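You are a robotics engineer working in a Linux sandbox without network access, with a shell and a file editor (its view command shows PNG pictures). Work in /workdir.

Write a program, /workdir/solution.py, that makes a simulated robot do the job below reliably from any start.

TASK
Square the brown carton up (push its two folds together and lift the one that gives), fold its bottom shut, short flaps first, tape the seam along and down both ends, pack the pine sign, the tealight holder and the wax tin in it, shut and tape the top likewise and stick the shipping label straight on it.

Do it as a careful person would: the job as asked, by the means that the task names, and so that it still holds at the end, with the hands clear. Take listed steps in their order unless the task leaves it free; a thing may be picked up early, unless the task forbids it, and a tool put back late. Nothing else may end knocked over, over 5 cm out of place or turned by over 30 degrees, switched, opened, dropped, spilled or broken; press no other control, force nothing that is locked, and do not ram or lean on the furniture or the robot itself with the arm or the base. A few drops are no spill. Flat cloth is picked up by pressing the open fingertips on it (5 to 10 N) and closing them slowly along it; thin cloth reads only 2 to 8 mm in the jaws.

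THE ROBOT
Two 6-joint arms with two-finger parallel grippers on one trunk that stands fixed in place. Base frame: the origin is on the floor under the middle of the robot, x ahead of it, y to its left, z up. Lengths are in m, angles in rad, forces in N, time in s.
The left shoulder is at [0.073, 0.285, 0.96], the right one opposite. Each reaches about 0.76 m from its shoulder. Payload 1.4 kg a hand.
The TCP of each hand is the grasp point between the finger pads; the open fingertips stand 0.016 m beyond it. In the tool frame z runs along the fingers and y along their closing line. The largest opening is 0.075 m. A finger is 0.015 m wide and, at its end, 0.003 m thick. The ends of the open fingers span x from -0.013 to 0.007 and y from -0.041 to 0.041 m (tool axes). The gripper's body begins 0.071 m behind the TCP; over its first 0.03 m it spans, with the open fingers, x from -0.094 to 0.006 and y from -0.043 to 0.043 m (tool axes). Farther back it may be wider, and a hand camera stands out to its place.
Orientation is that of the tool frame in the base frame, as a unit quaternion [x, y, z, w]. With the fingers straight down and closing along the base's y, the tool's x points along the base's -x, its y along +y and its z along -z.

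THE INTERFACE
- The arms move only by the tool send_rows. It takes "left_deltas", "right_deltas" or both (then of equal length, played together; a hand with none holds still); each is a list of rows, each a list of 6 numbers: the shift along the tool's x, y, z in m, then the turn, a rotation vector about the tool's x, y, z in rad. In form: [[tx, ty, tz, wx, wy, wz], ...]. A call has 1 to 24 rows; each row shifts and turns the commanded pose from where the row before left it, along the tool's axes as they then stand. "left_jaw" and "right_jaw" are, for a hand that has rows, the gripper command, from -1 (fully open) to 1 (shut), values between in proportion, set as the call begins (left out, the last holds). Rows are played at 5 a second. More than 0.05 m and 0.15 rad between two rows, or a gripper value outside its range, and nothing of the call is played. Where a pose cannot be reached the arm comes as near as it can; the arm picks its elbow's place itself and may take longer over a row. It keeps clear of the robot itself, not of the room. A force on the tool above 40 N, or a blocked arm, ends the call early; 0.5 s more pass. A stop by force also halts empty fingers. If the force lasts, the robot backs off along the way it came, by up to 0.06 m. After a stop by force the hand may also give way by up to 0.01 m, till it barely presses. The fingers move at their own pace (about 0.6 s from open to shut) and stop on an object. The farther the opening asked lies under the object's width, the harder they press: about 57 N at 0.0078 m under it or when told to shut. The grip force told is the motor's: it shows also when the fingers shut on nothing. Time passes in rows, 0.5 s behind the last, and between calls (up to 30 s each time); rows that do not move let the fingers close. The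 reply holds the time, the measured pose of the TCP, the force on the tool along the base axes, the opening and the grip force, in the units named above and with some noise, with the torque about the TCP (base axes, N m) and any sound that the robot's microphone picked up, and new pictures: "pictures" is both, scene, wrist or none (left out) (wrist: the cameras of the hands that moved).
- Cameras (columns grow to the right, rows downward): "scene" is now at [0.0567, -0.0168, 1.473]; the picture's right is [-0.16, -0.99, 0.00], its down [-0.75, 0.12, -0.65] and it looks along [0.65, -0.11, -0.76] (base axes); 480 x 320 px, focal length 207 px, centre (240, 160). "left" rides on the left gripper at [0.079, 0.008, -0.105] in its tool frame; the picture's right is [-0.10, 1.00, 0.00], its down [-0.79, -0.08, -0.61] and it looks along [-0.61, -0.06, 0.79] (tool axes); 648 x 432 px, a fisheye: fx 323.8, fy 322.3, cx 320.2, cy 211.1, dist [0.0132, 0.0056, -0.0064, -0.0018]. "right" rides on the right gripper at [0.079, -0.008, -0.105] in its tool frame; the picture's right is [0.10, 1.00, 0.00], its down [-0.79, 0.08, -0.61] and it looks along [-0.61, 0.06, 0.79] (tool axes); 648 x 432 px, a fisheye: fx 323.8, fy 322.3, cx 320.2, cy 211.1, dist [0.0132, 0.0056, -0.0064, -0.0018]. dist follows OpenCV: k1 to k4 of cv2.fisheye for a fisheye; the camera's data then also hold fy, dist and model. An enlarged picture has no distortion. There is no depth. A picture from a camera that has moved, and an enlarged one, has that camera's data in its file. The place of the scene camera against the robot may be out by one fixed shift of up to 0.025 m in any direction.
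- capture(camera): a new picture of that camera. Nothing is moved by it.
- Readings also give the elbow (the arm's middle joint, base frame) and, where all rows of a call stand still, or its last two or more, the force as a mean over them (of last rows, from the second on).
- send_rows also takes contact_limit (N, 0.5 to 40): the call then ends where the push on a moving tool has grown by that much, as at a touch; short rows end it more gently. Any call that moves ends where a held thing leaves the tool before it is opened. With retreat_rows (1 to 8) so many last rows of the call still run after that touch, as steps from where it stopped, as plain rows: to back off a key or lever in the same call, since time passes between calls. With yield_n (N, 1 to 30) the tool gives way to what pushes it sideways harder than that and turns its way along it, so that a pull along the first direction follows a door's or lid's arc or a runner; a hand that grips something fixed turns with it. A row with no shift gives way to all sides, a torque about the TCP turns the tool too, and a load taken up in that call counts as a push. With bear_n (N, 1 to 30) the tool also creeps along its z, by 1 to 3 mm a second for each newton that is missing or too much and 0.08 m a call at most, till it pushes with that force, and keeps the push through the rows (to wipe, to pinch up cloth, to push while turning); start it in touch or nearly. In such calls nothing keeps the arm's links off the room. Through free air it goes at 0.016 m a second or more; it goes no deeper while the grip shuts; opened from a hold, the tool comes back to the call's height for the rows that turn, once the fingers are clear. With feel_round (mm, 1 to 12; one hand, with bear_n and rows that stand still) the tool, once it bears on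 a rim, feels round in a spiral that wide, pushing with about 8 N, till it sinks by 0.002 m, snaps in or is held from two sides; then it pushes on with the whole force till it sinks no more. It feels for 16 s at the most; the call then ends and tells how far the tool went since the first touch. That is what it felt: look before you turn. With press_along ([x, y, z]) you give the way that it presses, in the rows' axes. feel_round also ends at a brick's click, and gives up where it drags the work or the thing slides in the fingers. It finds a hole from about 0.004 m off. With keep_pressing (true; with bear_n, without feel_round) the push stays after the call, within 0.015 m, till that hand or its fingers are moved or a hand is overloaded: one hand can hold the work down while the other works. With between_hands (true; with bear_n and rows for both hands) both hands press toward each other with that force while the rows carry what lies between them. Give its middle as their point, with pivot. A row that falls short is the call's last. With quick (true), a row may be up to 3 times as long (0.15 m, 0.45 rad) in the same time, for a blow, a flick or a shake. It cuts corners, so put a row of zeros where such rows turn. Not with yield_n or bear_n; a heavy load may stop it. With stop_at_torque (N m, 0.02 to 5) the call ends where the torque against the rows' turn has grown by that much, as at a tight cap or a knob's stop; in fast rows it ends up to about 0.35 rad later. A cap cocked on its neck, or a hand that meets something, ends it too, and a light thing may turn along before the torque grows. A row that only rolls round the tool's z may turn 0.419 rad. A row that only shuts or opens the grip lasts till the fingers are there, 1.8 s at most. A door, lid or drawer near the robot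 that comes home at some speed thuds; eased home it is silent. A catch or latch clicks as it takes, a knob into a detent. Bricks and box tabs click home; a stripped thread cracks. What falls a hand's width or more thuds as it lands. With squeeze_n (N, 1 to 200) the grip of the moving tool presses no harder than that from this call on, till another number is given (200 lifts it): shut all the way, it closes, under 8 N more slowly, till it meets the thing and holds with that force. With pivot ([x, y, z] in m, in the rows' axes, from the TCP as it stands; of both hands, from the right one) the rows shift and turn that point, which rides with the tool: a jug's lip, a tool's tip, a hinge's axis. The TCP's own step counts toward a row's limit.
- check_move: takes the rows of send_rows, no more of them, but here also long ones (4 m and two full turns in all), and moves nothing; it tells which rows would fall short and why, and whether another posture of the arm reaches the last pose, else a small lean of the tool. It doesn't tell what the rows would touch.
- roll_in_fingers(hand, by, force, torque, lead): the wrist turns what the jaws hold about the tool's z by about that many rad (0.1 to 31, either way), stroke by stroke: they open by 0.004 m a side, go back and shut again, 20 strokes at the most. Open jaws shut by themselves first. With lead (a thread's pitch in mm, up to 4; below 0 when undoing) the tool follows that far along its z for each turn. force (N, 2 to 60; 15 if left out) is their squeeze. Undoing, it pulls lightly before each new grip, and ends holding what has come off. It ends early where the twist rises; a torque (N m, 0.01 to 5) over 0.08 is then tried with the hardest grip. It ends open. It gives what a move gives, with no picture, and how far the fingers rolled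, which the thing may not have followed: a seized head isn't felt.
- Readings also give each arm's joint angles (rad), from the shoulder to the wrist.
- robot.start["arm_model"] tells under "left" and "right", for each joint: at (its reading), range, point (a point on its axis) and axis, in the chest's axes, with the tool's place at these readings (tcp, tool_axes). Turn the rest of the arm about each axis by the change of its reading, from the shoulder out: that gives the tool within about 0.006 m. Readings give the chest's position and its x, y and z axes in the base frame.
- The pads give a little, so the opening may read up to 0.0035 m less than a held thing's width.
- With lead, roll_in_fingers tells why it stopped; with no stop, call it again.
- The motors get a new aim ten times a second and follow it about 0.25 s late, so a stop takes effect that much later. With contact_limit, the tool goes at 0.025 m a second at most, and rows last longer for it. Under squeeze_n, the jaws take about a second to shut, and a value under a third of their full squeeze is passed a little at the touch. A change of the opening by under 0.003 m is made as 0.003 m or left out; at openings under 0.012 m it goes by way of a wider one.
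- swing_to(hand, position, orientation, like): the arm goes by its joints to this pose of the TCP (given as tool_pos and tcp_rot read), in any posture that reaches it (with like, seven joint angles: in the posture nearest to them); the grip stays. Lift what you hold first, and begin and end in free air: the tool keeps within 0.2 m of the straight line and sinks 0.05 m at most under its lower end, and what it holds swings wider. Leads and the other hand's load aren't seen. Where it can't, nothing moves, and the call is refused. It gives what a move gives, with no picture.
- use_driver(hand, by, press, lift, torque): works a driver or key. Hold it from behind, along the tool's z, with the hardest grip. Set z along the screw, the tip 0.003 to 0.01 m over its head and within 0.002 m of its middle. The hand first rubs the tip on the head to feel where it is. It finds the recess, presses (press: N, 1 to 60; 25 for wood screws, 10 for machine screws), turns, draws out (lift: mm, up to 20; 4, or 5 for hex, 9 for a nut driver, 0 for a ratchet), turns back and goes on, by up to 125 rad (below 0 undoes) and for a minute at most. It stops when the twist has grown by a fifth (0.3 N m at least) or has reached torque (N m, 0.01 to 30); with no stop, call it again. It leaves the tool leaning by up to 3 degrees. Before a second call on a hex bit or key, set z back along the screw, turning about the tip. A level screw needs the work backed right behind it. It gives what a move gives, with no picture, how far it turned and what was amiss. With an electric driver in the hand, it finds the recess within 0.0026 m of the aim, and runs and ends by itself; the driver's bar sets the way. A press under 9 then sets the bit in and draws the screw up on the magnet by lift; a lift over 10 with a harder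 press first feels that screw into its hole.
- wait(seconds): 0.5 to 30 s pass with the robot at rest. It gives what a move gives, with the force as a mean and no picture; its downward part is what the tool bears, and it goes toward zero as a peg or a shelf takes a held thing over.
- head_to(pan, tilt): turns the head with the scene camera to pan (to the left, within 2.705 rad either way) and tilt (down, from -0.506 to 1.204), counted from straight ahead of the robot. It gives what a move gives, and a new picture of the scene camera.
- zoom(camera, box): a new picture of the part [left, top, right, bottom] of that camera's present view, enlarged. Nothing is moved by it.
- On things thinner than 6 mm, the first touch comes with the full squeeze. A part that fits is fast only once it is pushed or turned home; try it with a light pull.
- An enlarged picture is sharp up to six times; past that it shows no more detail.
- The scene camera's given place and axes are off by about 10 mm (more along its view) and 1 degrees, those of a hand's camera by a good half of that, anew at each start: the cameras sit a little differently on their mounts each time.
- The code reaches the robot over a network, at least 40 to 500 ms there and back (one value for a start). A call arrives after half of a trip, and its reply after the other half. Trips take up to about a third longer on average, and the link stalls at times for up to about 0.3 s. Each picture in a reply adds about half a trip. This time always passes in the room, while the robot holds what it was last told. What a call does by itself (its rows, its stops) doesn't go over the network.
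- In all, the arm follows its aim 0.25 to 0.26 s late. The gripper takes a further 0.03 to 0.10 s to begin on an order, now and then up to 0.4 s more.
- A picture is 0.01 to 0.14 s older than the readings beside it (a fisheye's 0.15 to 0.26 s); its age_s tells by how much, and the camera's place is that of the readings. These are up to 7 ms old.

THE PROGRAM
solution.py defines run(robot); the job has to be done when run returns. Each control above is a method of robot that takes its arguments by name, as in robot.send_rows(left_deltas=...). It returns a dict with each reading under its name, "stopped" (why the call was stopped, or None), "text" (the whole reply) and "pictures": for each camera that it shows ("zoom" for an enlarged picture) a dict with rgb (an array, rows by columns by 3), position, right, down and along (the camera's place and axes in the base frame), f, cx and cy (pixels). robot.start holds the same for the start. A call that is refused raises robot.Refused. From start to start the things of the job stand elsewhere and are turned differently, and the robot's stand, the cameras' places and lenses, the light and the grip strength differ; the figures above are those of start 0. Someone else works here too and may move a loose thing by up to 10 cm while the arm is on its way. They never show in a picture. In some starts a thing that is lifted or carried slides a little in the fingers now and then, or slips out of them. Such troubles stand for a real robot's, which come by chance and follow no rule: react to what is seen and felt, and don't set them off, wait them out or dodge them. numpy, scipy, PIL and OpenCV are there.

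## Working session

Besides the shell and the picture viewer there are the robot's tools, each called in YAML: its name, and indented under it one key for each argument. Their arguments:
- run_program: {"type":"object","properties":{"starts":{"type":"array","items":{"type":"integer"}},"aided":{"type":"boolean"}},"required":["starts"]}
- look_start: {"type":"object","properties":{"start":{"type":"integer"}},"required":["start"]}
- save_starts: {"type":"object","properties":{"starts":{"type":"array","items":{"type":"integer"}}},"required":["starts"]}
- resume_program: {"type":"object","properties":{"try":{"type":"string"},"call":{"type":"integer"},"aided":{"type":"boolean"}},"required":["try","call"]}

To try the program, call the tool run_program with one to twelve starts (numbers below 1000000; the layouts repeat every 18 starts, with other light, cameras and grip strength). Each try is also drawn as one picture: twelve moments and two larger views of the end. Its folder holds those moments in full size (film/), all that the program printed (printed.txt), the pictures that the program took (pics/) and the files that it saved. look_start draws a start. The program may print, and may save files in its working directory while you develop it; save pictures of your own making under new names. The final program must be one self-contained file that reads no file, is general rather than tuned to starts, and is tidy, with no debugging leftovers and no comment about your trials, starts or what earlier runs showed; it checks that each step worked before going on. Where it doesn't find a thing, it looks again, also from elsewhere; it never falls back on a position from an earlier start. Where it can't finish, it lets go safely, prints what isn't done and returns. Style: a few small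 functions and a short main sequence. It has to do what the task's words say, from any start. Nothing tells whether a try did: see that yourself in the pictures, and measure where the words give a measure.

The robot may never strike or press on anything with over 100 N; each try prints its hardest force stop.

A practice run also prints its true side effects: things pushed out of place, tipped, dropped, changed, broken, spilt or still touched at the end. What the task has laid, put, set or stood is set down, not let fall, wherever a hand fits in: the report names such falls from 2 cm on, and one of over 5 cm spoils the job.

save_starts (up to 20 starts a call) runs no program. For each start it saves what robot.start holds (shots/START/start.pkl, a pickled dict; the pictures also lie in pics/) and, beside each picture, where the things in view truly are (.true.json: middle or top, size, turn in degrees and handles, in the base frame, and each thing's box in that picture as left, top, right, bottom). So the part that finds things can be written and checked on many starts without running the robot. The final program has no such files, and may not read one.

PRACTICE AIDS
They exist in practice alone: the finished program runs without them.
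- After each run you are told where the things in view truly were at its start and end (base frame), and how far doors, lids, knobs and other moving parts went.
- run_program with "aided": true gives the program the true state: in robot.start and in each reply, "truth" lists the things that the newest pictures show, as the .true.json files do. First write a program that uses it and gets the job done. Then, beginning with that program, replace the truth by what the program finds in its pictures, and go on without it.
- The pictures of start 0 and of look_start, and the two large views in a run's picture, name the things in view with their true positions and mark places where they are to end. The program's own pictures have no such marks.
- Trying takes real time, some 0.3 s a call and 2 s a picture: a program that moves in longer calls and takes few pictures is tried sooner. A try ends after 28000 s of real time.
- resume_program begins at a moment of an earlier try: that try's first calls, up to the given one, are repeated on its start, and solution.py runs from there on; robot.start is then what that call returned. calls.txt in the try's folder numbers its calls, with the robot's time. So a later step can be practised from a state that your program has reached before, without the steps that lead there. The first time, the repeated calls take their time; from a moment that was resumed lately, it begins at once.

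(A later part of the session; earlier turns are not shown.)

```bash
cd /workdir && cat src/c_things.py src/d_head.py src/e_square.py
```

```text
# ---------------------------------------------------------------- the things

LYING, BOTTOM_UP, LYING_TAPED, UPRIGHT = range(4)
NEAR, FAR, LEFT_END, RIGHT_END = range(4)
HALF_LENGTH, HALF_WIDTH, LONG_HINGE, SHORT_HINGE, FLAP = 0.105, 0.075, 0.051, 0.047, 0.075
CARD, FLAT = 0.0035, 2


class Carton(namedtuple('Carton', 'foot yaw turns skew flaps')):
    """foot: the middle of the side it rests on. turns: how often it has been tipped away from the robot.
    skew: the angle between its walls. flaps: how far the four flaps that point up are folded in."""

    @property
    def axes(self):
        return yawed(self.yaw)

    @property
    def across(self):
        return self.axes[:, 0]

    @property
    def along(self):
        return self.axes[:, 1]

    @property
    def middle(self):
        if self.turns == LYING:
            return self.foot + HALF_WIDTH * (sin(self.skew) * UP - cos(self.skew) * self.along) + CARD * UP
        return self.foot + {BOTTOM_UP: LONG_HINGE + FLAP, LYING_TAPED: HALF_WIDTH + CARD, UPRIGHT: 0.054}[self.turns] * UP

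    @property
    def top(self):
        return self.middle + 0.053 * UP

    def fold(self, skew):
        """Where the fold that gives is, with the lying carton opened to skew."""
        return self.foot - (HALF_LENGTH + 0.15 * cos(skew)) * self.along + (0.15 * sin(skew) + CARD) * UP

    def faces(self):
        """Walls and flaps, each as a corner and two sides."""
        axis, along, side = (self.axes @ turn(LEFT, 90 * self.turns)).T
        slant = sin(self.skew) * side - cos(self.skew) * along
        end = sin(self.skew) * along + cos(self.skew) * side
        sign = -1 if self.turns == UPRIGHT else 1
        walls = [(-sign * HALF_WIDTH * slant, 2 * HALF_LENGTH * along, -sign * side, LONG_HINGE),
                 (sign * HALF_WIDTH * slant, 2 * HALF_LENGTH * along, sign * side, LONG_HINGE),
                 (HALF_LENGTH * along, 2 * HALF_WIDTH * slant, end, SHORT_HINGE),
                 (-HALF_LENGTH * along, 2 * HALF_WIDTH * slant, -end, SHORT_HINGE)]
        bottom = self.flaps if self.turns == BOTTOM_UP else [0 if self.turns == LYING else 90] * 4
        top = self.flaps if self.turns == UPRIGHT else [0] * 4
        faces = []
        for (middle, run, out, hinge), *angles in zip(walls, bottom, top):
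            corner = self.middle + middle + 0.003 * out - run / 2
            faces.append((corner - hinge * axis, run, 2 * hinge * axis))
            faces += [(corner + k * hinge * axis + 0.015 * run, 0.97 * run, FLAP * (k * cos(a) * axis - sin(a) * out))
                      for k, a in zip((-1, 1), angles)]
        return np.array(faces)

    def corners(self):
        faces = self.faces()
        return np.vstack([faces[:, 0] + a * faces[:, 1] + b * faces[:, 2] for a in (0, 0.5, 1) for b in (0, 1)])

    def block(self):
        corners = self.corners() @ self.axes
        return Block(self.axes @ (corners.max(0) + corners.min(0)) / 2, self.axes, np.ptp(corners, axis=0) / 2)


ROLLER = 0.012
ROLL = np.array([-0.109, 0.059, 0])
GUN_BALLS = [(x, 0.0335, 0, 0.016) for x in np.linspace(-0.165, -0.282, 5)] + [(-0.025, 0.018, 0, 0.026), (-0.06, 0.03, 0, 0.028)]
GUN_BALLS = np.array(GUN_BALLS + [(*(ROLL + 0.028 * yawed(a)[0]), 0.03) for a in range(0, 360, 60)])


class Gun(namedtuple('Gun', 'roller axes')):
    """The tape gun. Its x runs from the handle to the roller, its y toward the roll's side."""

    def block(self):
        return Block(self.roller + self.axes @ [-0.1415, 0.0505, 0], self.axes, np.array([0.154, 0.063, 0.029]))


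class Hold(namedtuple('Hold', 'at axes')):
    """The gun's roller and axes in the tool's axes."""

    def pose(self, gun, force=ZERO):
        return Pose(gun.roller, gun.axes @ self.axes.T, force, self.at)

    def gun(self, tcp, axes):
        return Gun(tcp + axes @ self.at, axes @ self.axes)

    def load(self):
        held = np.column_stack([self.at + GUN_BALLS[:, :3] @ self.axes.T, GUN_BALLS[:, 3]])
        return held, 4.5, self.at + self.axes @ [-0.125, 0.045, 0]


def handle_hold(side, slant, behind):
    """A hold on the handle, with the hand's camera toward the roller (side -1) or away from it (side 1)."""
    z, y = np.array([cos(slant), 0, -sin(slant)]), side * LEFT
    axes = np.array([np.cross(y, z), y, z])
    return Hold(-axes @ ([-behind, 0.0335, 0] + 0.002 * z), axes)


GOODS = {'pine sign': (0.14, 0.05, 0.019), 'tealight holder': (0.052, 0.052, 0.04), 'wax tin': (0.056, 0.056, 0.028)}
LABEL = (0.114, 0.076, 0.0002)

class Eyes:
    """The head camera, and what is known of the things on the table."""

    def __init__(self, robot, arms):
        self.robot, self.arms, self.things = robot, arms, arms.things
        self.mount, self.whole, self.box, self.site, self.table_edge = np.zeros(6), None, None, None, None
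        self.lying_gun, self.may_have_turns = None, {LYING}

    def hidden(self, with_load=True):
        return np.vstack([self.arms.body(hand)[:None if with_load else BODY_BALLS] for hand in SIDE])

    def overview(self):
        self.whole = View(self.robot.head_to(pan=0, tilt=1.0)['pictures']['scene'], self.mount, None, self.hidden())
        return self.whole

    def look(self, point, size, with_load=True):
        """An enlarged picture that reaches size up and down from a point."""
        half = min(160, size * self.whole.focal / ((point - self.whole.eye) @ self.whole.axes[:, 2])) * np.array([1.5, 1])
        middle = np.clip(self.whole.project(point), half, [480, 320] - half)
        reply = self.robot.zoom(camera='scene', box=[int(v) for v in (*(middle - half), *(middle + half))])
        return View(reply['pictures']['zoom'], self.mount, self.whole, self.hidden(with_load))

    def board(self, name, size, colour, near, swing):
        middle = self.whole.peak(colour, BOARD, 0.22, near, (0.28, 0.32))
        view, shape = self.look(middle, 0.24), slab(size, TABLE)
        x = fit(view, shape, colour, [*middle[:2], 0], 0.08, swing)
        expect(view.quality(shape(x), colour)[1] > 0.08, f'the {name} is not found')
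        self.things[name] = standing(x, size, TABLE)
        return view, shape, x

    def take_stock(self):
        """Find everything anew; gives the sights that the camera can be checked by."""
        self.overview()
        sights = [self.board('black board', BLACK_BOARD, 'black', (0.5, 0.38), 30),
                  self.board('red board', RED_BOARD, 'maroon', (0.45, -0.4), 90),
                  self.find_carton(self.whole.peak('card', TABLE + 0.03, 0.25, (0.42, 0), (0.25, 0.4)))]
        middle, board = self.box.middle, self.things['black board']
        self.things['feeder'] = Block(board.middle + board.axes @ [0.083, 0.072, 0.045], board.axes, np.array([0.069, 0.06, 0.0375]))
        self.things['leaflet'] = leaflet(fit(self.whole, leaflet_shape, 'grey', [middle[0] + 0.2, middle[1], 0], 0.13, 5))
        self.table_edge = table_edge(self.whole, middle)
        return sights

    def survey(self):
        """Find the things, and how the camera sits: by the things' sizes, the robot's own plate and its fingertips."""
        self.mount[0] -= plate_offset(self.overview())
        self.mount = calibrate(self.take_stock() + [(self.whole, plate_shape, ZERO)], self.mount)
        self.whole.remount(self.mount)
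        self.gun()
        self.mount[:2] += self.fingertip_offset()[:2] * [0.5, 1]
        self.arms.park()
        self.take_stock()

    def fingertip_offset(self):
        middle, offsets = np.array([np.clip(self.box.foot[0] - 0.03, 0.33, 0.44), self.box.middle[1], TABLE + 0.1]), []

        def pose(hand, tilt, toward):
            return Pose(middle + 0.04 * SIDE[hand] * LEFT, leaning(hand, self.box._replace(yaw=0), tilt, toward, 180))

        self.arms.travel(opening=0, **{hand: pose(hand, *best(lambda *style: min(0.03, self.arms.room(**{hand: [pose(hand, *style)]})),
                                                               (25, 33, 41), (45, 60, 75))) for hand in SIDE})
        self.arms.grip(left=0, right=0)
        view = self.look(middle, 0.09)
        for hand in SIDE:
            tip = self.arms.where(hand)
            pixel = fingertip(view, tip, self.arms.reading(hand)[1][:, 2])
            offsets += [] if pixel is None else [tip - view.at_height(pixel, tip[2])]
        return np.mean(offsets or [ZERO], 0)

    def foresee(self, **changes):
        self.box = self.box._replace(**changes)
        self.things['carton'] = self.box.block()

    def shows_carton(self, view, box):
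        shown, edges, colour = view.quality((box.faces(), NOTHING), 'card')
        return shown > 0.25 and edges > 0.08 and colour > 0.25

    def carton(self, **changes):
        """The carton, looked for where it should be after the given changes, and then around there."""
        self.foresee(**changes)
        view = self.look(self.box.block().middle, 0.19)
        box = fit_carton(view, self.box)[0]
        if self.shows_carton(view, box):
            self.foresee(**box._asdict())
        else:
            self.find_carton(self.box.middle)
        self.may_have_turns = {self.box.turns}
        return self.box

    def find_carton(self, middle):
        """Look for the carton in a wide picture, in each of the ways that it may lie."""
        view, found = self.look(middle, 0.27), []
        for turns in self.may_have_turns:
            for skew in (FLAT, 43, 83) if turns == LYING else (90,):
                guess = Carton(on_table(middle), 0, turns, skew, self.box.flaps if self.box and self.box.turns == turns else (0,) * 4)
                found.append(fit_carton(view, guess._replace(foot=2 * guess.foot - on_table(guess.middle)), 0.11, 40))
        box = max(found, key=lambda f: f[1])[0]
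        expect(self.shows_carton(view, box), 'the carton is not found')
        self.box = box
        self.foresee()
        return view, lambda x: (box._replace(foot=on_table(x), yaw=x[2]).faces(), NOTHING), carton_numbers(box)[:3]

    def foresee_gun(self, gun):
        self.lying_gun, self.things['gun'] = gun, gun.block()

    def gun(self):
        """The lying gun, looked for where it should be and by its red hub."""
        def shape(x):
            return gun_shape(lying_gun(x))

        board = self.things['black board'].middle
        view = self.look(board, 0.22)
        found = [fit(view, shape, 'red', [*view.peak('red', BOARD + 0.055, 0.075, board, (0.28, 0.28))[:2], 0], 0.009, 180)]
        if self.lying_gun:
            roll = self.lying_gun.roller + self.lying_gun.axes @ ROLL
            found.append(fit(view, shape, 'red', [*roll[:2], yaw_of(self.lying_gun.axes[:, 0])], 0.012, 5))
        x = max(found, key=lambda x: np.prod(view.quality(shape(x), 'red')))
        expect(view.quality(shape(x), 'red')[1] > 0.14, 'the tape gun is not found')
        self.foresee_gun(lying_gun(x))
        return self.lying_gun

    def held_gun(self, guess):
        view = self.look(guess.roller + guess.axes @ [-0.1, 0.03, 0], 0.14, with_load=False)
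        gun = fit_held_gun(view, guess, self.arms.where('left', ZERO))
        expect(view.quality(gun_shape(gun), 'red')[1] > 0.1, 'the tape gun is not seen in the hand')
        return gun


# ---------------------------------------------------------------- squaring up


def aimed(box, ahead=0, aside=0, spin=0):
    """Fingers down, then pointed ahead and to the left by so many degrees."""
    return box.axes @ turn(AHEAD, aside) @ turn(LEFT, -ahead) @ down(spin)


def approach(arms, look, poses, **how):
    """Bring hands to their poses before a thing, and follow it if it has been moved meanwhile."""
    thing = look()
    for _ in range(4):
        goals = poses(thing)
        arms.travel(**goals, **how)
        thing = look()
        if all(norm(pose.point - goals[hand].point) < 0.012 for hand, pose in poses(thing).items()):
            return thing
    raise Trouble('it does not stay in its place')


def board_gaps(arms, box):
    corners = box.corners() * [1, 1, 0] + (TABLE + 0.007) * UP
    return [arms.things[name].gap(corners).min() for name in ('black board', 'red board', 'leaflet')]


def pin(box, style, inward, height):
    """The left fingertips at the carton's near (side 1) or far edge, where the lower layer stands out a little."""
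    side, lean, aside = style
    return Pose(box.foot + 0.015 * box.along + side * (inward - 0.1255) * box.across + height * UP, aimed(box, side * lean, aside, -90))


def pin_style(arms, eyes, box):
    """The best way to pin the carton where it lies, and the room that it leaves."""
    def room(*style):
        poses = [pin(box, style, inward, 0.01) for inward in (-0.03, 0.01)]
        on_top = pin(box, style, -0.013, 0).point[0] - eyes.table_edge
        return min(0.01, on_top, arms.room(['carton'], left=poses)) - 0.0002 * (14 - style[1])

    style = best(room, (1, -1), (14, 8), (-5, -20))
    return style, room(*style)


def flat_place(arms, eyes, box):
    def at(x, y):
        return box._replace(foot=on_table([x, y]), yaw=0)

    def merit(x):
        return pin_style(arms, eyes, at(x, 0.02))[1] + min(board_gaps(arms, at(x, 0.02))[2], 0.03) - 0.02 * abs(x - 0.39)

    x, = best(merit, max(0.315, eyes.table_edge + 0.1) + np.arange(0, 0.13, 0.01))
    return at(x, *best(lambda y: min(*board_gaps(arms, at(x, y))[:2], 0.03) - 0.05 * abs(y - 0.03), np.arange(-0.1, 0.2, 0.005)))


def lay_out(arms, eyes):
    """Drag the flat carton to where there is room beside both folds and at one of its open edges."""
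    def hands(box, height=0.0, force=0.0):
        return {hand: Pose(box.foot + s * box.along + (0.008 + height) * UP, aimed(box, 15, -15 * SIDE[hand]), -force * UP)
                for hand, s in (('left', 0.05), ('right', -0.2))}

    box = eyes.box
    goal = flat_place(arms, eyes, box)
    for _ in range(4):
        if (norm(box.foot - goal.foot) < 0.03 and abs(box.yaw) < 5 and min(board_gaps(arms, box)) > min(board_gaps(arms, goal)) - 0.01
                and pin_style(arms, eyes, box)[1] > 0.001):
            return
        box = approach(arms, eyes.carton, lambda box: hands(box, 0.035), opening=0)
        arms.move(step=0.012, rest=1, **in_step(hands(box), hands(box, 0, 8), hands(goal, 0, 8)))
        for _ in range(2):
            for hand in SIDE:
                arms.trim(hand, AHEAD, LEFT)
            arms.move(rest=1, **hands(goal, 0, 8))
        arms.move(step=0.015, **in_step(hands(goal, 0, 2), hands(goal, 0.05)))
        box = eyes.carton(foot=goal.foot, yaw=0)


def pin_lower_layer(arms, eyes, box, style):
    floor, height = arms.where('left')[2] - TABLE, 0.0062
    for _ in range(4):
        arms.move(step=0.01, left=[pin(box, style, inward, floor + 0.012) for inward in (-0.012, -0.03)])
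        for inward in (-0.02, -0.009, 0.008):
            arms.move(step=0.004, left=pin(box, style, inward, floor + height))
            arms.trim('left', UP)
        arms.move(step=0.003, rest=2, left=[pin(box, style, 0.009, floor - 0.002), pin(box, style, 0.009, floor + CARD).pushing(-16 * UP)])
        rests_at, box = arms.where('left')[2] - TABLE - floor, eyes.carton()
        if 0.001 < rests_at < 0.0055:
            return box
        height += 0.0015 if rests_at < 0.003 else -0.0015
        arms.move(step=0.01, left=pin(box, style, 0, floor + 0.02))
    raise Trouble('the lower layer is not pinned')


def loosen(arms, eyes):
    """Start the stiff folds: hold the lower layer down, and push the fold that gives up toward that finger."""
    def finger(box, skew, out=0.0, height=0.0):
        under = 0.006 * (sin(skew) * box.along + cos(skew) * UP)
        return Pose(box.fold(skew) - 0.035 * style[0] * box.across - under - out * box.along + height * UP, aimed(box, 4, 30))

    def push(skew, force):
        pose = finger(box, skew, 0, floor)
        way = unit(held.point - pose.point)
        return dict(left=held.pushing(-16 * UP - 0.5 * force * way * [1, 1, 0]), right=pose.pushing(force * way))

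    style = pin_style(arms, eyes, eyes.box)[0]
    box = approach(arms, eyes.carton, lambda box: dict(left=pin(box, style, -0.013, 0.03), right=finger(box, 0, 0.016, 0.035)), opening=0)
    arms.move(step=0.005, rest=1, left=pin(box, style, -0.013, -0.008), right=finger(box, 0, 0.016, -0.005))
    floor = arms.where('right')[2] - TABLE
    box = pin_lower_layer(arms, eyes, box, style)
    held = arms.aim('left')._replace(point=arms.where('left'))
    arms.move(step=0.004, right=finger(box, 0, -0.004, floor))
    arms.move(step=0.006, rest=12, **in_step(push(2, 5), push(12, 9), push(22, 10), push(32, 10)))
    opened = eyes.carton(skew=20).skew
    arms.move(step=0.01, **in_step(push(22, 5), push(10, 2)))
    arms.move(step=0.015, left=[held, held.moved([-0.01 * style[0], 0, 0.06])], right=[finger(box, 0, 0.014, z) for z in (0.025, 0.05)])
    eyes.foresee(skew=FLAT)
    expect(opened > 9, 'the folds did not start')


def push_folds(arms, eyes):
    """Push the two folds together and lift the one that gives, till the carton leans the other way."""
    def hands(box, skew, force=0.0, lean=0.0, out=0.0, height=0.0):
        foot = box.foot - 0.012 * box.across
        fixed, gives = foot + HALF_LENGTH * box.along, box._replace(foot=foot).fold(skew)
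        way = unit(gives - fixed)
        left = fixed + (0.003 + out) * box.along + (floor['left'] + 0.001 + height) * UP
        right = gives - (0.009 + out) * box.along + (floor['right'] + height - 0.15 * sin(bite) - CARD) * UP
        return dict(left=Pose(left, aimed(box, ahead, -lean), force * way * [1, 1, 0.3]),
                    right=Pose(right, aimed(box, ahead, np.interp(skew, [10, 70], [10, 0])), -force * way))

    def push(*stages, rest=1):
        arms.move(step=0.008, rest=rest, **in_step(*(hands(box, *stage) for stage in stages)))

    box, floor = eyes.box, dict.fromkeys(SIDE, 0.0)
    bite, ahead = min(box.skew, 8), np.interp(box.foot[0], [0.35, 0.47], [5, 20])
    box = approach(arms, eyes.carton, lambda box: hands(box, box.skew, 0, 0, 0.014, 0.035), opening=0)
    arms.move(step=0.005, rest=1, **hands(box, bite, 0, 0, 0.014, -0.008))
    floor = {hand: arms.where(hand)[2] - TABLE for hand in SIDE}
    push((box.skew, 0, 0, 0.014, 0.002), (box.skew, 0, 0, -0.004, 0.001), (box.skew, 7))
    push(*[stage for stage in ((10, 9), (30, 8)) if stage[0] > box.skew], (max(45, box.skew), 7))
    box = eyes.carton(skew=45)
    expect(box.skew > 28, 'the carton does not open')
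    push((60, 6, 3))
    box = box._replace(foot=box.foot + min(0, -0.09 - box.foot[1]) * box.along)
    push((62, 4, 8))
    box = eyes.carton(foot=box.foot + arms.lag('right') * [0, -1, 0], skew=62)
    floor['left'] = arms.where('left')[2] - TABLE
    push((65, 5, 10), (78, 4, 25), (90, 4, 35), (100, 4, 42), (110, 4, 50), (122, 4, 55), rest=3)
    arms.move(step=0.012, **in_step(*(hands(box, skew, 0, 45) for skew in (105, 90, 75, 60)), hands(box, 60, 0, 45, 0.03, 0.05)))
    eyes.foresee(skew=75)


def press_over(arms, eyes):
    """Lean the carton over as far as its folds go, from where it springs back to square."""
    def finger(box, skew, height=0.0, force=0.0):
        moment = 0.55 * np.clip((skew - box.skew) / 48, 0, 1)
        push = (moment / 0.15 + force * cos(skew)) / sin(skew) * box.along - force * UP
        return Pose(box.fold(skew) + 0.025 * box.along + (CARD + height) * UP, aimed(box, 8, 5), push if force else ZERO)

    arms.park('left')
    box = approach(arms, eyes.carton, lambda box: dict(right=finger(box, box.skew, 0.03)), opening=0)
    arms.move(step=0.005, rest=1, right=finger(box, box.skew, -0.006))
    height = (arms.where('right') - finger(box, box.skew).point)[2]
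    arms.move(step=0.007, rest=3, right=[finger(box, skew, height, 5) for skew in np.linspace(box.skew, 139, 7)])
    arms.move(step=0.01, right=[finger(box, skew, height, 5) for skew in (125, 110, 100)] + [finger(box, 90, height), finger(box, 90, 0.05)])
    eyes.foresee(skew=90)


def square_up(arms, eyes):
    for _ in range(6):
        skew = eyes.carton().skew
        if abs(skew - 90) < 4:
            return
        if skew < 15:
            lay_out(arms, eyes)
            loosen(arms, eyes)
        (push_folds if skew < 65 else press_over)(arms, eyes)
    raise Trouble('the carton is not square')
```

```bash
cd /workdir && cat src/d_eyes.py src/d_find.py
```

```text
# ---------------------------------------------------------------- seeing

NO_FACES, NOTHING = np.zeros((0, 3, 3)), np.zeros((0, 2, 3))


def above(values, level, width):
    return 0.5 + 0.5 * np.tanh((values - level) / width)


def sides(faces):
    """The four sides of each face (corner, side, side), as lines (start, run)."""
    o, u, v = np.moveaxis(faces, 1, 0)
    return np.stack([np.concatenate([o, o + v, o, o + u]), np.concatenate([u, u, v, v])], 1)


def box_faces(block):
    """The top and the four upright faces of a block."""
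    a, b, c = (2 * block.axes * block.half).T
    o = block.middle - (a + b + c) / 2
    return np.array([(o + c, a, b), (o, a, c), (o + b, a, c), (o, b, c), (o + a, b, c)])


def ring(middle, axes, radius, count=20):
    """A circle about the axes' z, as lines."""
    angles = np.linspace(0, 360, count + 1)
    points = middle + 1.008 * radius * (np.outer(cos(angles), axes[:, 0]) + np.outer(sin(angles), axes[:, 1]))
    return np.stack([points[:-1], np.diff(points, axis=0)], 1)


class Sketch:
    """Points on the edges and spots on the faces of a shape (faces, lines), as far as an eye sees them."""

    def __init__(self, shape, eye, pitch=0.008):
        faces, self.pitch = shape[0], pitch
        lines = np.concatenate([sides(faces), shape[1]])
        counts = np.maximum(1, norm(lines[:, 1]) // pitch).astype(int)
        self.line = np.repeat(np.arange(len(lines)), counts)
        self.part = np.concatenate([(np.arange(n) + 0.5) / n for n in counts])[:, None]
        points = self.edges(shape)[0]
        keep = np.intersect1d(np.flatnonzero(self.in_sight(points, faces, eye)), np.unique(np.round(points / pitch * 1.3), axis=0, return_index=True)[1])
        self.line, self.part = self.line[keep], self.part[keep]
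        self.points, self.ways = self.edges(shape)
        grid = np.array(list(itertools.product((np.arange(7) + 0.5) / 7, repeat=2)))
        spots = (faces[:, :1] + grid @ faces[:, 1:]).reshape(-1, 3)
        areas = np.abs((np.repeat(np.cross(faces[:, 1], faces[:, 2]), 49, 0) * unit(eye - spots)).sum(1)) / 49
        keep = self.in_sight(spots, faces, eye)
        self.spots, self.areas = spots[keep], areas[keep]

    def edges(self, shape):
        lines = np.concatenate([sides(shape[0]), shape[1]])[self.line]
        return lines[:, 0] + self.part * lines[:, 1], unit(lines[:, 1])

    @staticmethod
    def in_sight(points, faces, eye):
        normals, rays = np.cross(faces[:, 1], faces[:, 2]), eye - points
        t = ((faces[:, 0] * normals).sum(1) - points @ normals.T) / (rays @ normals.T + 1e-15)
        hits = points[:, None] + t[..., None] * rays[:, None] - faces[:, 0]
        uv = np.einsum('pfi,fij->pfj', hits, np.linalg.pinv(faces[:, 1:]))
        return ~((t > 0.002) & (uv > 0).all(2) & (uv < 1).all(2)).any(1)


class View:
    """A picture of the head camera: where its pixels look, which colours and which edges they show."""

    def __init__(self, picture, mount=np.zeros(6), whole=None, hidden=()):
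        self.picture, self.focal = picture, picture['f']
        self.centre = np.array([picture['cx'], picture['cy']]) - 0.5
        self.remount(mount)
        logs = np.log(cv2.GaussianBlur(picture['rgb'].astype(np.float32), (0, 0), 1.0) + 4)
        self.tone = np.array([logs.mean(2), logs[..., 0] - logs[..., 1], logs[..., 1] - logs[..., 2]])
        self.wood = self.wood_tone() if whole is None else whole.wood + self.tone_against(whole)
        self.open = np.ones(logs.shape[:2], np.float32)
        if whole:
            self.open[max(0, int(self.project(PLATE_EDGE + 0.008 * AHEAD)[1])):] = 0
        for ball in hidden:
            radius = self.focal * (ball[3] + 0.004) / max(0.1, (ball[:3] - self.eye) @ self.axes[:, 2])
            cv2.circle(self.open, tuple(np.clip(self.project(ball[:3]), -9999, 9999).astype(int).tolist()), int(radius), 0, -1)
        down_slope, right_slope = np.gradient(self.tone * np.float32([1, 2, 1.5])[:, None, None], axis=(1, 2))
        xx, xy, yy = (right_slope ** 2).sum(0), (right_slope * down_slope).sum(0), (down_slope ** 2).sum(0)
        self.slopes = np.sqrt([np.abs(xx * float(sin(a) ** 2) - xy * float(sin(2 * a)) + yy * float(cos(a) ** 2)) for a in range(0, 180, 15)])
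        edges = self.slopes / (self.slopes + 0.03)
        edges -= np.roll(edges, 6, 0)
        self.edges = {blur: np.array([(cv2.GaussianBlur(cv2.dilate(e, np.ones((blur, blur))), (0, 0), 0.4 * blur + 0.4) - 0.06) * self.open
                                      for e in edges]) for blur in (1, 5)}

    def remount(self, mount):
        """mount: how the camera really sits against what it tells, as a shift and a turn."""
        self.eye = self.picture['position'] + mount[:3]
        self.axes = Rot.from_rotvec(mount[3:]).as_matrix() @ np.column_stack([self.picture[k] for k in ('right', 'down', 'along')])

    def wood_tone(self):
        table = np.array(list(itertools.product(np.arange(0.36, 0.66, 0.01), np.arange(-0.75, 0.55, 0.01), [TABLE])))
        tones = self.tones(table)
        return np.median(tones[(tones[:, 1] > 0.12) & (tones[:, 2] > 0.22)], 0)

    def tones(self, points):
        return np.column_stack([self.sample(tone, self.project(points)) for tone in self.tone])

    def tone_against(self, whole):
        """By how much this picture is lighter and tinted, where it shows the same as the first one."""
        points = self.at_height(np.array(list(itertools.product(range(8, 480, 16), range(8, 320, 16)))), TABLE)
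        changes = self.tones(points) - whole.tones(points)
        changes = changes[(np.abs(changes[:, 1:]).max(1) < 0.08) & (np.abs(whole.tones(points)[:, 0] - whole.wood[0]) < 0.6)]
        return np.median(changes, 0) if len(changes) > 20 else ZERO

    def colour(self, name):
        """How surely (0 to 1) each pixel has that colour; colours are told against the table's wood."""
        light, red, yellow = self.tone - self.wood[:, None, None]
        grey = above(-red, 0.1, 0.03) * above(-yellow, 0.14, 0.03) * above(red, -0.36, 0.03)
        return {'card': lambda: above(cv2.GaussianBlur(yellow - 2.1 * red, (0, 0), 1.5), 0.05, 0.035) * above(yellow, -0.1, 0.03) * above(red, -0.15, 0.03),
                'wood': lambda: above(-np.abs(yellow - 2.1 * red), -0.2, 0.04) * above(yellow, -0.12, 0.03) * above(light, -0.7, 0.1),
                'grey': lambda: grey,
                'black': lambda: grey * above(-light, -0.1, 0.1),
                'white': lambda: grey * above(light, 0.45, 0.1),
                'maroon': lambda: above(red, 0.1, 0.03) * above(-yellow, 0.15, 0.02) * above(-red, -0.4, 0.03),
                'red': lambda: above(red - 0.5 * yellow, 0.45, 0.04) * above(-yellow, 0.1, 0.04),
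                'walnut': lambda: above(red, 0.12, 0.03) * above(yellow, -0.14, 0.02),
                'green': lambda: above(-red, 0.38, 0.03)}[name]().astype(np.float32)

    def project(self, points):
        d = (points - self.eye) @ self.axes
        return self.centre + self.focal * d[..., :2] / np.maximum(d[..., 2:], 0.05)

    def at_height(self, pixels, z):
        rays = ((pixels - self.centre) / self.focal) @ self.axes[:, :2].T + self.axes[:, 2]
        return self.eye + rays * (z - self.eye[2]) / np.minimum(rays[..., 2:], -0.01)

    @staticmethod
    def sample(image, pixels, layer=None):
        u, v = np.moveaxis(pixels, -1, 0).astype(np.float32)
        if layer is not None:
            height = image.shape[1]
            image, v = image.reshape(-1, image.shape[2]), np.where((v >= 0) & (v <= height - 1), v + height * layer, -9).astype(np.float32)
        shape = (-1, u.shape[-1])
        return cv2.remap(image, u.reshape(shape), v.reshape(shape), cv2.INTER_LINEAR).reshape(u.shape) if u.size else u

    def directed(self, points, ways):
        pixels = self.project(points)
        way = self.project(points + 0.002 * ways) - pixels
        return pixels, way, np.round(np.arctan2(way[..., 1], way[..., 0]) * 12 / np.pi).astype(int) % 12

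    def match(self, sketch, paint, blur, pivot=ZERO, moves=np.zeros((1, 3))):
        """How well a sketch fits the edges and the paint, for each of the moves (x, y, yaw about pivot)."""
        turns = Rot.from_euler('z', -moves[:, 2:], degrees=True).as_matrix()
        shifts = (pivot + moves * [1, 1, 0])[:, None]
        pixels, _, layer = self.directed((sketch.points - pivot) @ turns + shifts, sketch.ways @ turns)
        spots = self.sample(paint, self.project((sketch.spots - pivot) @ turns + shifts))
        return sketch.pitch * self.sample(self.edges[blur], pixels, layer).sum(1) + 25 * spots @ sketch.areas

    def paint(self, name):
        return (self.colour(name) - 0.5) * self.open

    def search(self, shape, x, paint, reach, swing, step=0.008, swing_step=5):
        """The best of the shape's placings x = (x, y, yaw, ...) on a grid, and its score."""
        shifts, yaws = np.arange(-(reach // step), reach // step + 1) * step, np.arange(-(swing // swing_step), swing // swing_step + 1) * swing_step
        moves = np.array(list(itertools.product(shifts, shifts, yaws)))
        scores = self.match(Sketch(shape(x), self.eye, 0.012), paint, 5, on_table(x), moves)
        return np.concatenate([x[:3] + moves[scores.argmax()], x[3:]]), scores.max()

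    def sightings(self, shape, reach, pitch=0.006):
        """Look across the shape's edges for the picture's; gives a function for how far a shape's edges miss those."""
        sketch = Sketch(shape, self.eye, pitch)
        pixels, way, layer = self.directed(sketch.points, sketch.ways)
        across, offsets = unit(way + 1e-9) @ [[0, 1], [-1, 0]], np.arange(-reach, reach + 0.1, 0.25)
        found = self.sample(self.edges[1], pixels[:, None] + offsets[:, None] * across[:, None], layer[:, None])
        nearest = (found * np.exp(-0.7 * (offsets / reach) ** 2)).argmax(1)
        seen = pixels + offsets[nearest, None] * across
        weight = np.clip(found[np.arange(len(found)), nearest], 0, 0.4) * (norm(way) * norm(sketch.points - self.eye) > 0.0005 * self.focal)
        return lambda shape: 2 * weight * ((self.project(sketch.edges(shape)[0]) - seen) * across).sum(1)

    def refine(self, shape, x, spread, reaches=(6, 3, 2)):
        """Fit the numbers x of a shape to the picture's edges; spread tells how far each may be off."""
        guess, spread = np.array(x, float), np.array(spread, float)
        x = np.zeros(len(guess))
        for reach in reaches:
            miss = self.sightings(shape(guess + x * spread), reach)
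            x = adjust(lambda x: miss(shape(guess + x * spread)), x)
        return guess + x * spread

    def quality(self, shape, colour):
        """How much of a shape is in view, how clear its edges are there, and how much of it has its colour."""
        sketch = Sketch(shape, self.eye)
        pixels, _, layer = self.directed(sketch.points, sketch.ways)
        shown, spots = self.sample(self.open, pixels), self.project(sketch.spots)
        areas = sketch.areas * self.sample(self.open, spots)
        return (shown.mean(), self.sample(self.edges[1], pixels, layer).sum() / (shown.sum() + 1),
                self.sample(self.colour(colour), spots) @ areas / (areas.sum() + 1e-9))

    def peak(self, colour, z, size, near, within):
        """Where, at height z, a patch of that size shows most of a colour."""
        xs, ys = (near[k] + np.arange(-within[k], within[k], 0.004) for k in (0, 1))
        grid = np.stack(np.broadcast_arrays(xs[:, None], ys, z), -1)
        amount = self.sample(self.colour(colour) * self.open, self.project(grid))
        return grid.reshape(-1, 3)[cv2.GaussianBlur(amount, (0, 0), size / 0.012, borderType=cv2.BORDER_CONSTANT).argmax()]


def adjust(misses, x):
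    """Robust Gauss-Newton steps; x is scaled so that it is expected to be about 0 +- 1."""
    for _ in range(2):
        now = misses(x)
        slope = np.column_stack([(misses(x + 0.01 * e) - now) / 0.01 for e in np.eye(len(x))])
        step = np.zeros(len(x))
        for _ in range(6):
            weighted = slope.T / (1 + ((now + slope @ step) / 0.6) ** 2)
            step = np.linalg.solve(weighted @ slope + np.eye(len(x)), -weighted @ now - x)
        x = x + step
    return x


# ---------------------------------------------------------------- finding the things

BLACK_BOARD, RED_BOARD = (0.33, 0.28, 0.015), (0.2, 0.26, 0.015)
LABEL_HEIGHT = BOARD + 0.075
PLATE_EDGE = np.array([0.156, -0.25, 0.893])
COLOURS = {'pine sign': 'wood', 'tealight holder': 'walnut', 'wax tin': 'green'}
MOUNT_SPREAD = 0.01


def standing(x, size, foot):
    return Block(np.array([x[0], x[1], foot + size[2] / 2]), yawed(x[2]), np.array(size) / 2)


def slab(size, foot):
    """The shape, by (x, y, yaw), of a block that stands at height foot."""
    return lambda x: (box_faces(standing(x, size, foot)), NOTHING)


def square(middle, axes, side):
    return np.array([(middle - axes @ [side / 2, side / 2, 0], side * axes[:, 0], side * axes[:, 1])])


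def good_shape(name, foot):
    def shape(x):
        block = standing(x, GOODS[name], foot)
        top = block.middle + block.half[2] * UP
        if name == 'wax tin':
            return square(top, block.axes, 0.032), ring(top, block.axes, 0.028)
        return box_faces(block), ring(top, block.axes, 0.0204) if name == 'tealight holder' else NOTHING
    return shape


def gun_shape(gun):
    def top(point, z):
        return gun.roller + gun.axes @ (point + z * UP)

    handle = box_faces(Block(top(np.array([-0.231, 0.033, 0]), 0), gun.axes, np.array([0.064, 0.01, 0.018])))
    rings = [ring(top(point, z), gun.axes, radius)
             for point, z, radius in ((ROLL, 0.026, 0.053), (ROLL, 0.026, 0.0375), (ROLL, 0.029, 0.0145), (ZERO, 0.0275, ROLLER))]
    return np.vstack([handle, square(top(ROLL, 0.026), gun.axes, 0.04)]), np.vstack(rings)


def lying_gun(x):
    """The gun on its board, by (x, y, yaw) of its roll."""
    return Gun(np.array([x[0], x[1], BOARD + 0.029]) - yawed(x[2]) @ ROLL, yawed(x[2]))


def leaflet(x):
    axes = yawed(x[2]) @ turn(LEFT, 35)
    return Block(on_table(x) + axes @ [0.1, 0, 0.156], axes, np.array([0.1, 0.214, 0.15]))


def leaflet_shape(x):
    return NO_FACES, sides(box_faces(leaflet(x))[3:4])


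def plate_shape(x):
    return NO_FACES, np.array([(PLATE_EDGE, 0.35 * LEFT)])


def carton_of(box, x):
    return box._replace(foot=on_table(x), yaw=x[2], skew=x[3], flaps=tuple(x[4:]))


def carton_shape(box):
    """The carton's shape by (x, y, yaw, skew, four flaps)."""
    return lambda x: (carton_of(box, x).faces(), NOTHING)


def carton_numbers(box):
    return np.array([*box.foot[:2], box.yaw, box.skew, *box.flaps])


def fit(view, shape, colour, guess, reach, swing):
    """(x, y, yaw) of a thing of a known shape and colour."""
    paint = view.paint(colour)
    x = view.search(shape, np.array(guess, float), paint, reach, swing, max(0.004, reach / 8))[0]
    x = view.search(shape, x, paint, max(0.006, reach / 8), min(swing, 4), 0.003, 2)[0]
    return view.refine(shape, x, [0.01, 0.01, 3])


def fit_carton(view, box, reach=0.024, swing=10):
    """The carton near a guess, and the score of that fit."""
    shape, paint = carton_shape(box), view.paint('card')

    def varied(x, index, values):
        return [np.concatenate([x[:index], [value], x[index + 1:]]) for value in values]

    x, score = view.search(shape, carton_numbers(box), paint, reach, swing, 0.008 if reach < 0.05 else 0.012)
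    if box.turns == LYING:
        tries = varied(x, 3, [skew for skew in (FLAT, 13, 22, 32, 43, 54, 65, 75, 83, 90, 98, 108) if abs(skew - box.skew) < 25])
        x, score = max((view.search(shape, t, paint, 0.016, 0) for t in tries), key=lambda found: found[1])
    elif box.turns != LYING_TAPED:
        for index in range(4, 8):
            tries = varied(x, index, (-12, 0, 12, 25, 40, 55, 70, 80, 90, 100, 112))
            x = max(tries, key=lambda t: view.match(Sketch(shape(t), view.eye, 0.012), paint, 5)[0])
    x, score = view.search(shape, x, paint, 0.008, 4, 0.004, 2)
    loose = [box.turns in (LYING, BOTTOM_UP) and x[3] > FLAT] + [box.turns in (BOTTOM_UP, UPRIGHT)] * 4
    return carton_of(box, view.refine(shape, x, [0.01, 0.01, 3, *np.where(loose, 4, 1e-3)])), score


def fit_held_gun(view, gun, grip):
    """The gun near a guess, which is off mainly by a turn about the grip."""
    def turned(x):
        spin = Rot.from_rotvec(x[3:]).as_matrix()
        return Gun(grip + x[:3] + spin @ (gun.roller - grip), spin @ gun.axes)

    def shape(x):
        return gun_shape(turned(x))

    paint, swings = view.paint('red'), np.arange(-0.2, 0.21, 0.05)
    tries = [np.concatenate([ZERO, gun.axes @ [0, a, b]]) for a in swings for b in swings[2:-2]]
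    x = max(tries, key=lambda x: view.match(Sketch(shape(x), view.eye), paint, 5)[0])
    return turned(view.refine(shape, x, [0.003, 0.003, 0.003, 0.05, 0.05, 0.05]))


def fingertip(view, tip, way):
    """Where the shut fingers end in a picture: at the last grey along their way."""
    pixel, ahead = view.project(tip), unit(view.project(tip + 0.01 * way) - view.project(tip))
    scale = view.focal / norm(tip - view.eye)
    grey = np.argwhere(cv2.morphologyEx((view.colour('grey') > 0.5).astype(np.uint8), cv2.MORPH_OPEN, np.ones((3, 3))))[:, ::-1]
    grey = grey[norm(grey - pixel) < 0.04 * scale]
    if len(grey) < 30:
        return None
    reach = (grey - pixel) @ ahead
    return grey[reach > reach.max() - 0.002 * scale].mean(0) if reach.max() < 0.032 * scale else None


def plate_offset(view):
    """How far ahead of its place the edge of the robot's own plate seems to lie."""
    offsets = np.arange(-0.05, 0.05, 0.001)
    grid = PLATE_EDGE + offsets[:, None, None] * AHEAD + np.linspace(0, 0.35, 30)[:, None] * LEFT
    return offsets[np.cumsum(view.sample(view.colour('grey'), view.project(grid)).mean(1) - 0.6).argmax()]


def table_edge(view, middle):
    xs = np.arange(0.19, 0.5, 0.004)
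    grid = on_table([0, middle[1]]) + xs[:, None, None] * AHEAD + np.linspace(-0.2, 0.2, 30)[:, None] * LEFT
    return xs[np.cumsum(view.sample(view.colour('wood'), view.project(grid)).mean(1) - 0.7).argmin()]


def calibrate(sights, mount):
    """The camera's mount that fits best to things of known size and height; a sight is (view, shape, (x, y, yaw))."""
    numbers = np.concatenate([mount / MOUNT_SPREAD, np.zeros(3 * len(sights))])

    def shapes(numbers):
        for (view, shape, x), change in zip(sights, numbers[6:].reshape(-1, 3)):
            view.remount(numbers[:6] * MOUNT_SPREAD)
            yield view, shape(x + change * [0.05, 0.05, 5])

    for reach in (6, 5, 4, 3, 2, 2):
        misses = [view.sightings(shape, reach, 0.008) for view, shape in shapes(numbers)]
        numbers = adjust(lambda numbers: np.concatenate([miss(shape) for miss, (_, shape) in zip(misses, shapes(numbers))]), numbers)
    return numbers[:6] * MOUNT_SPREAD
```

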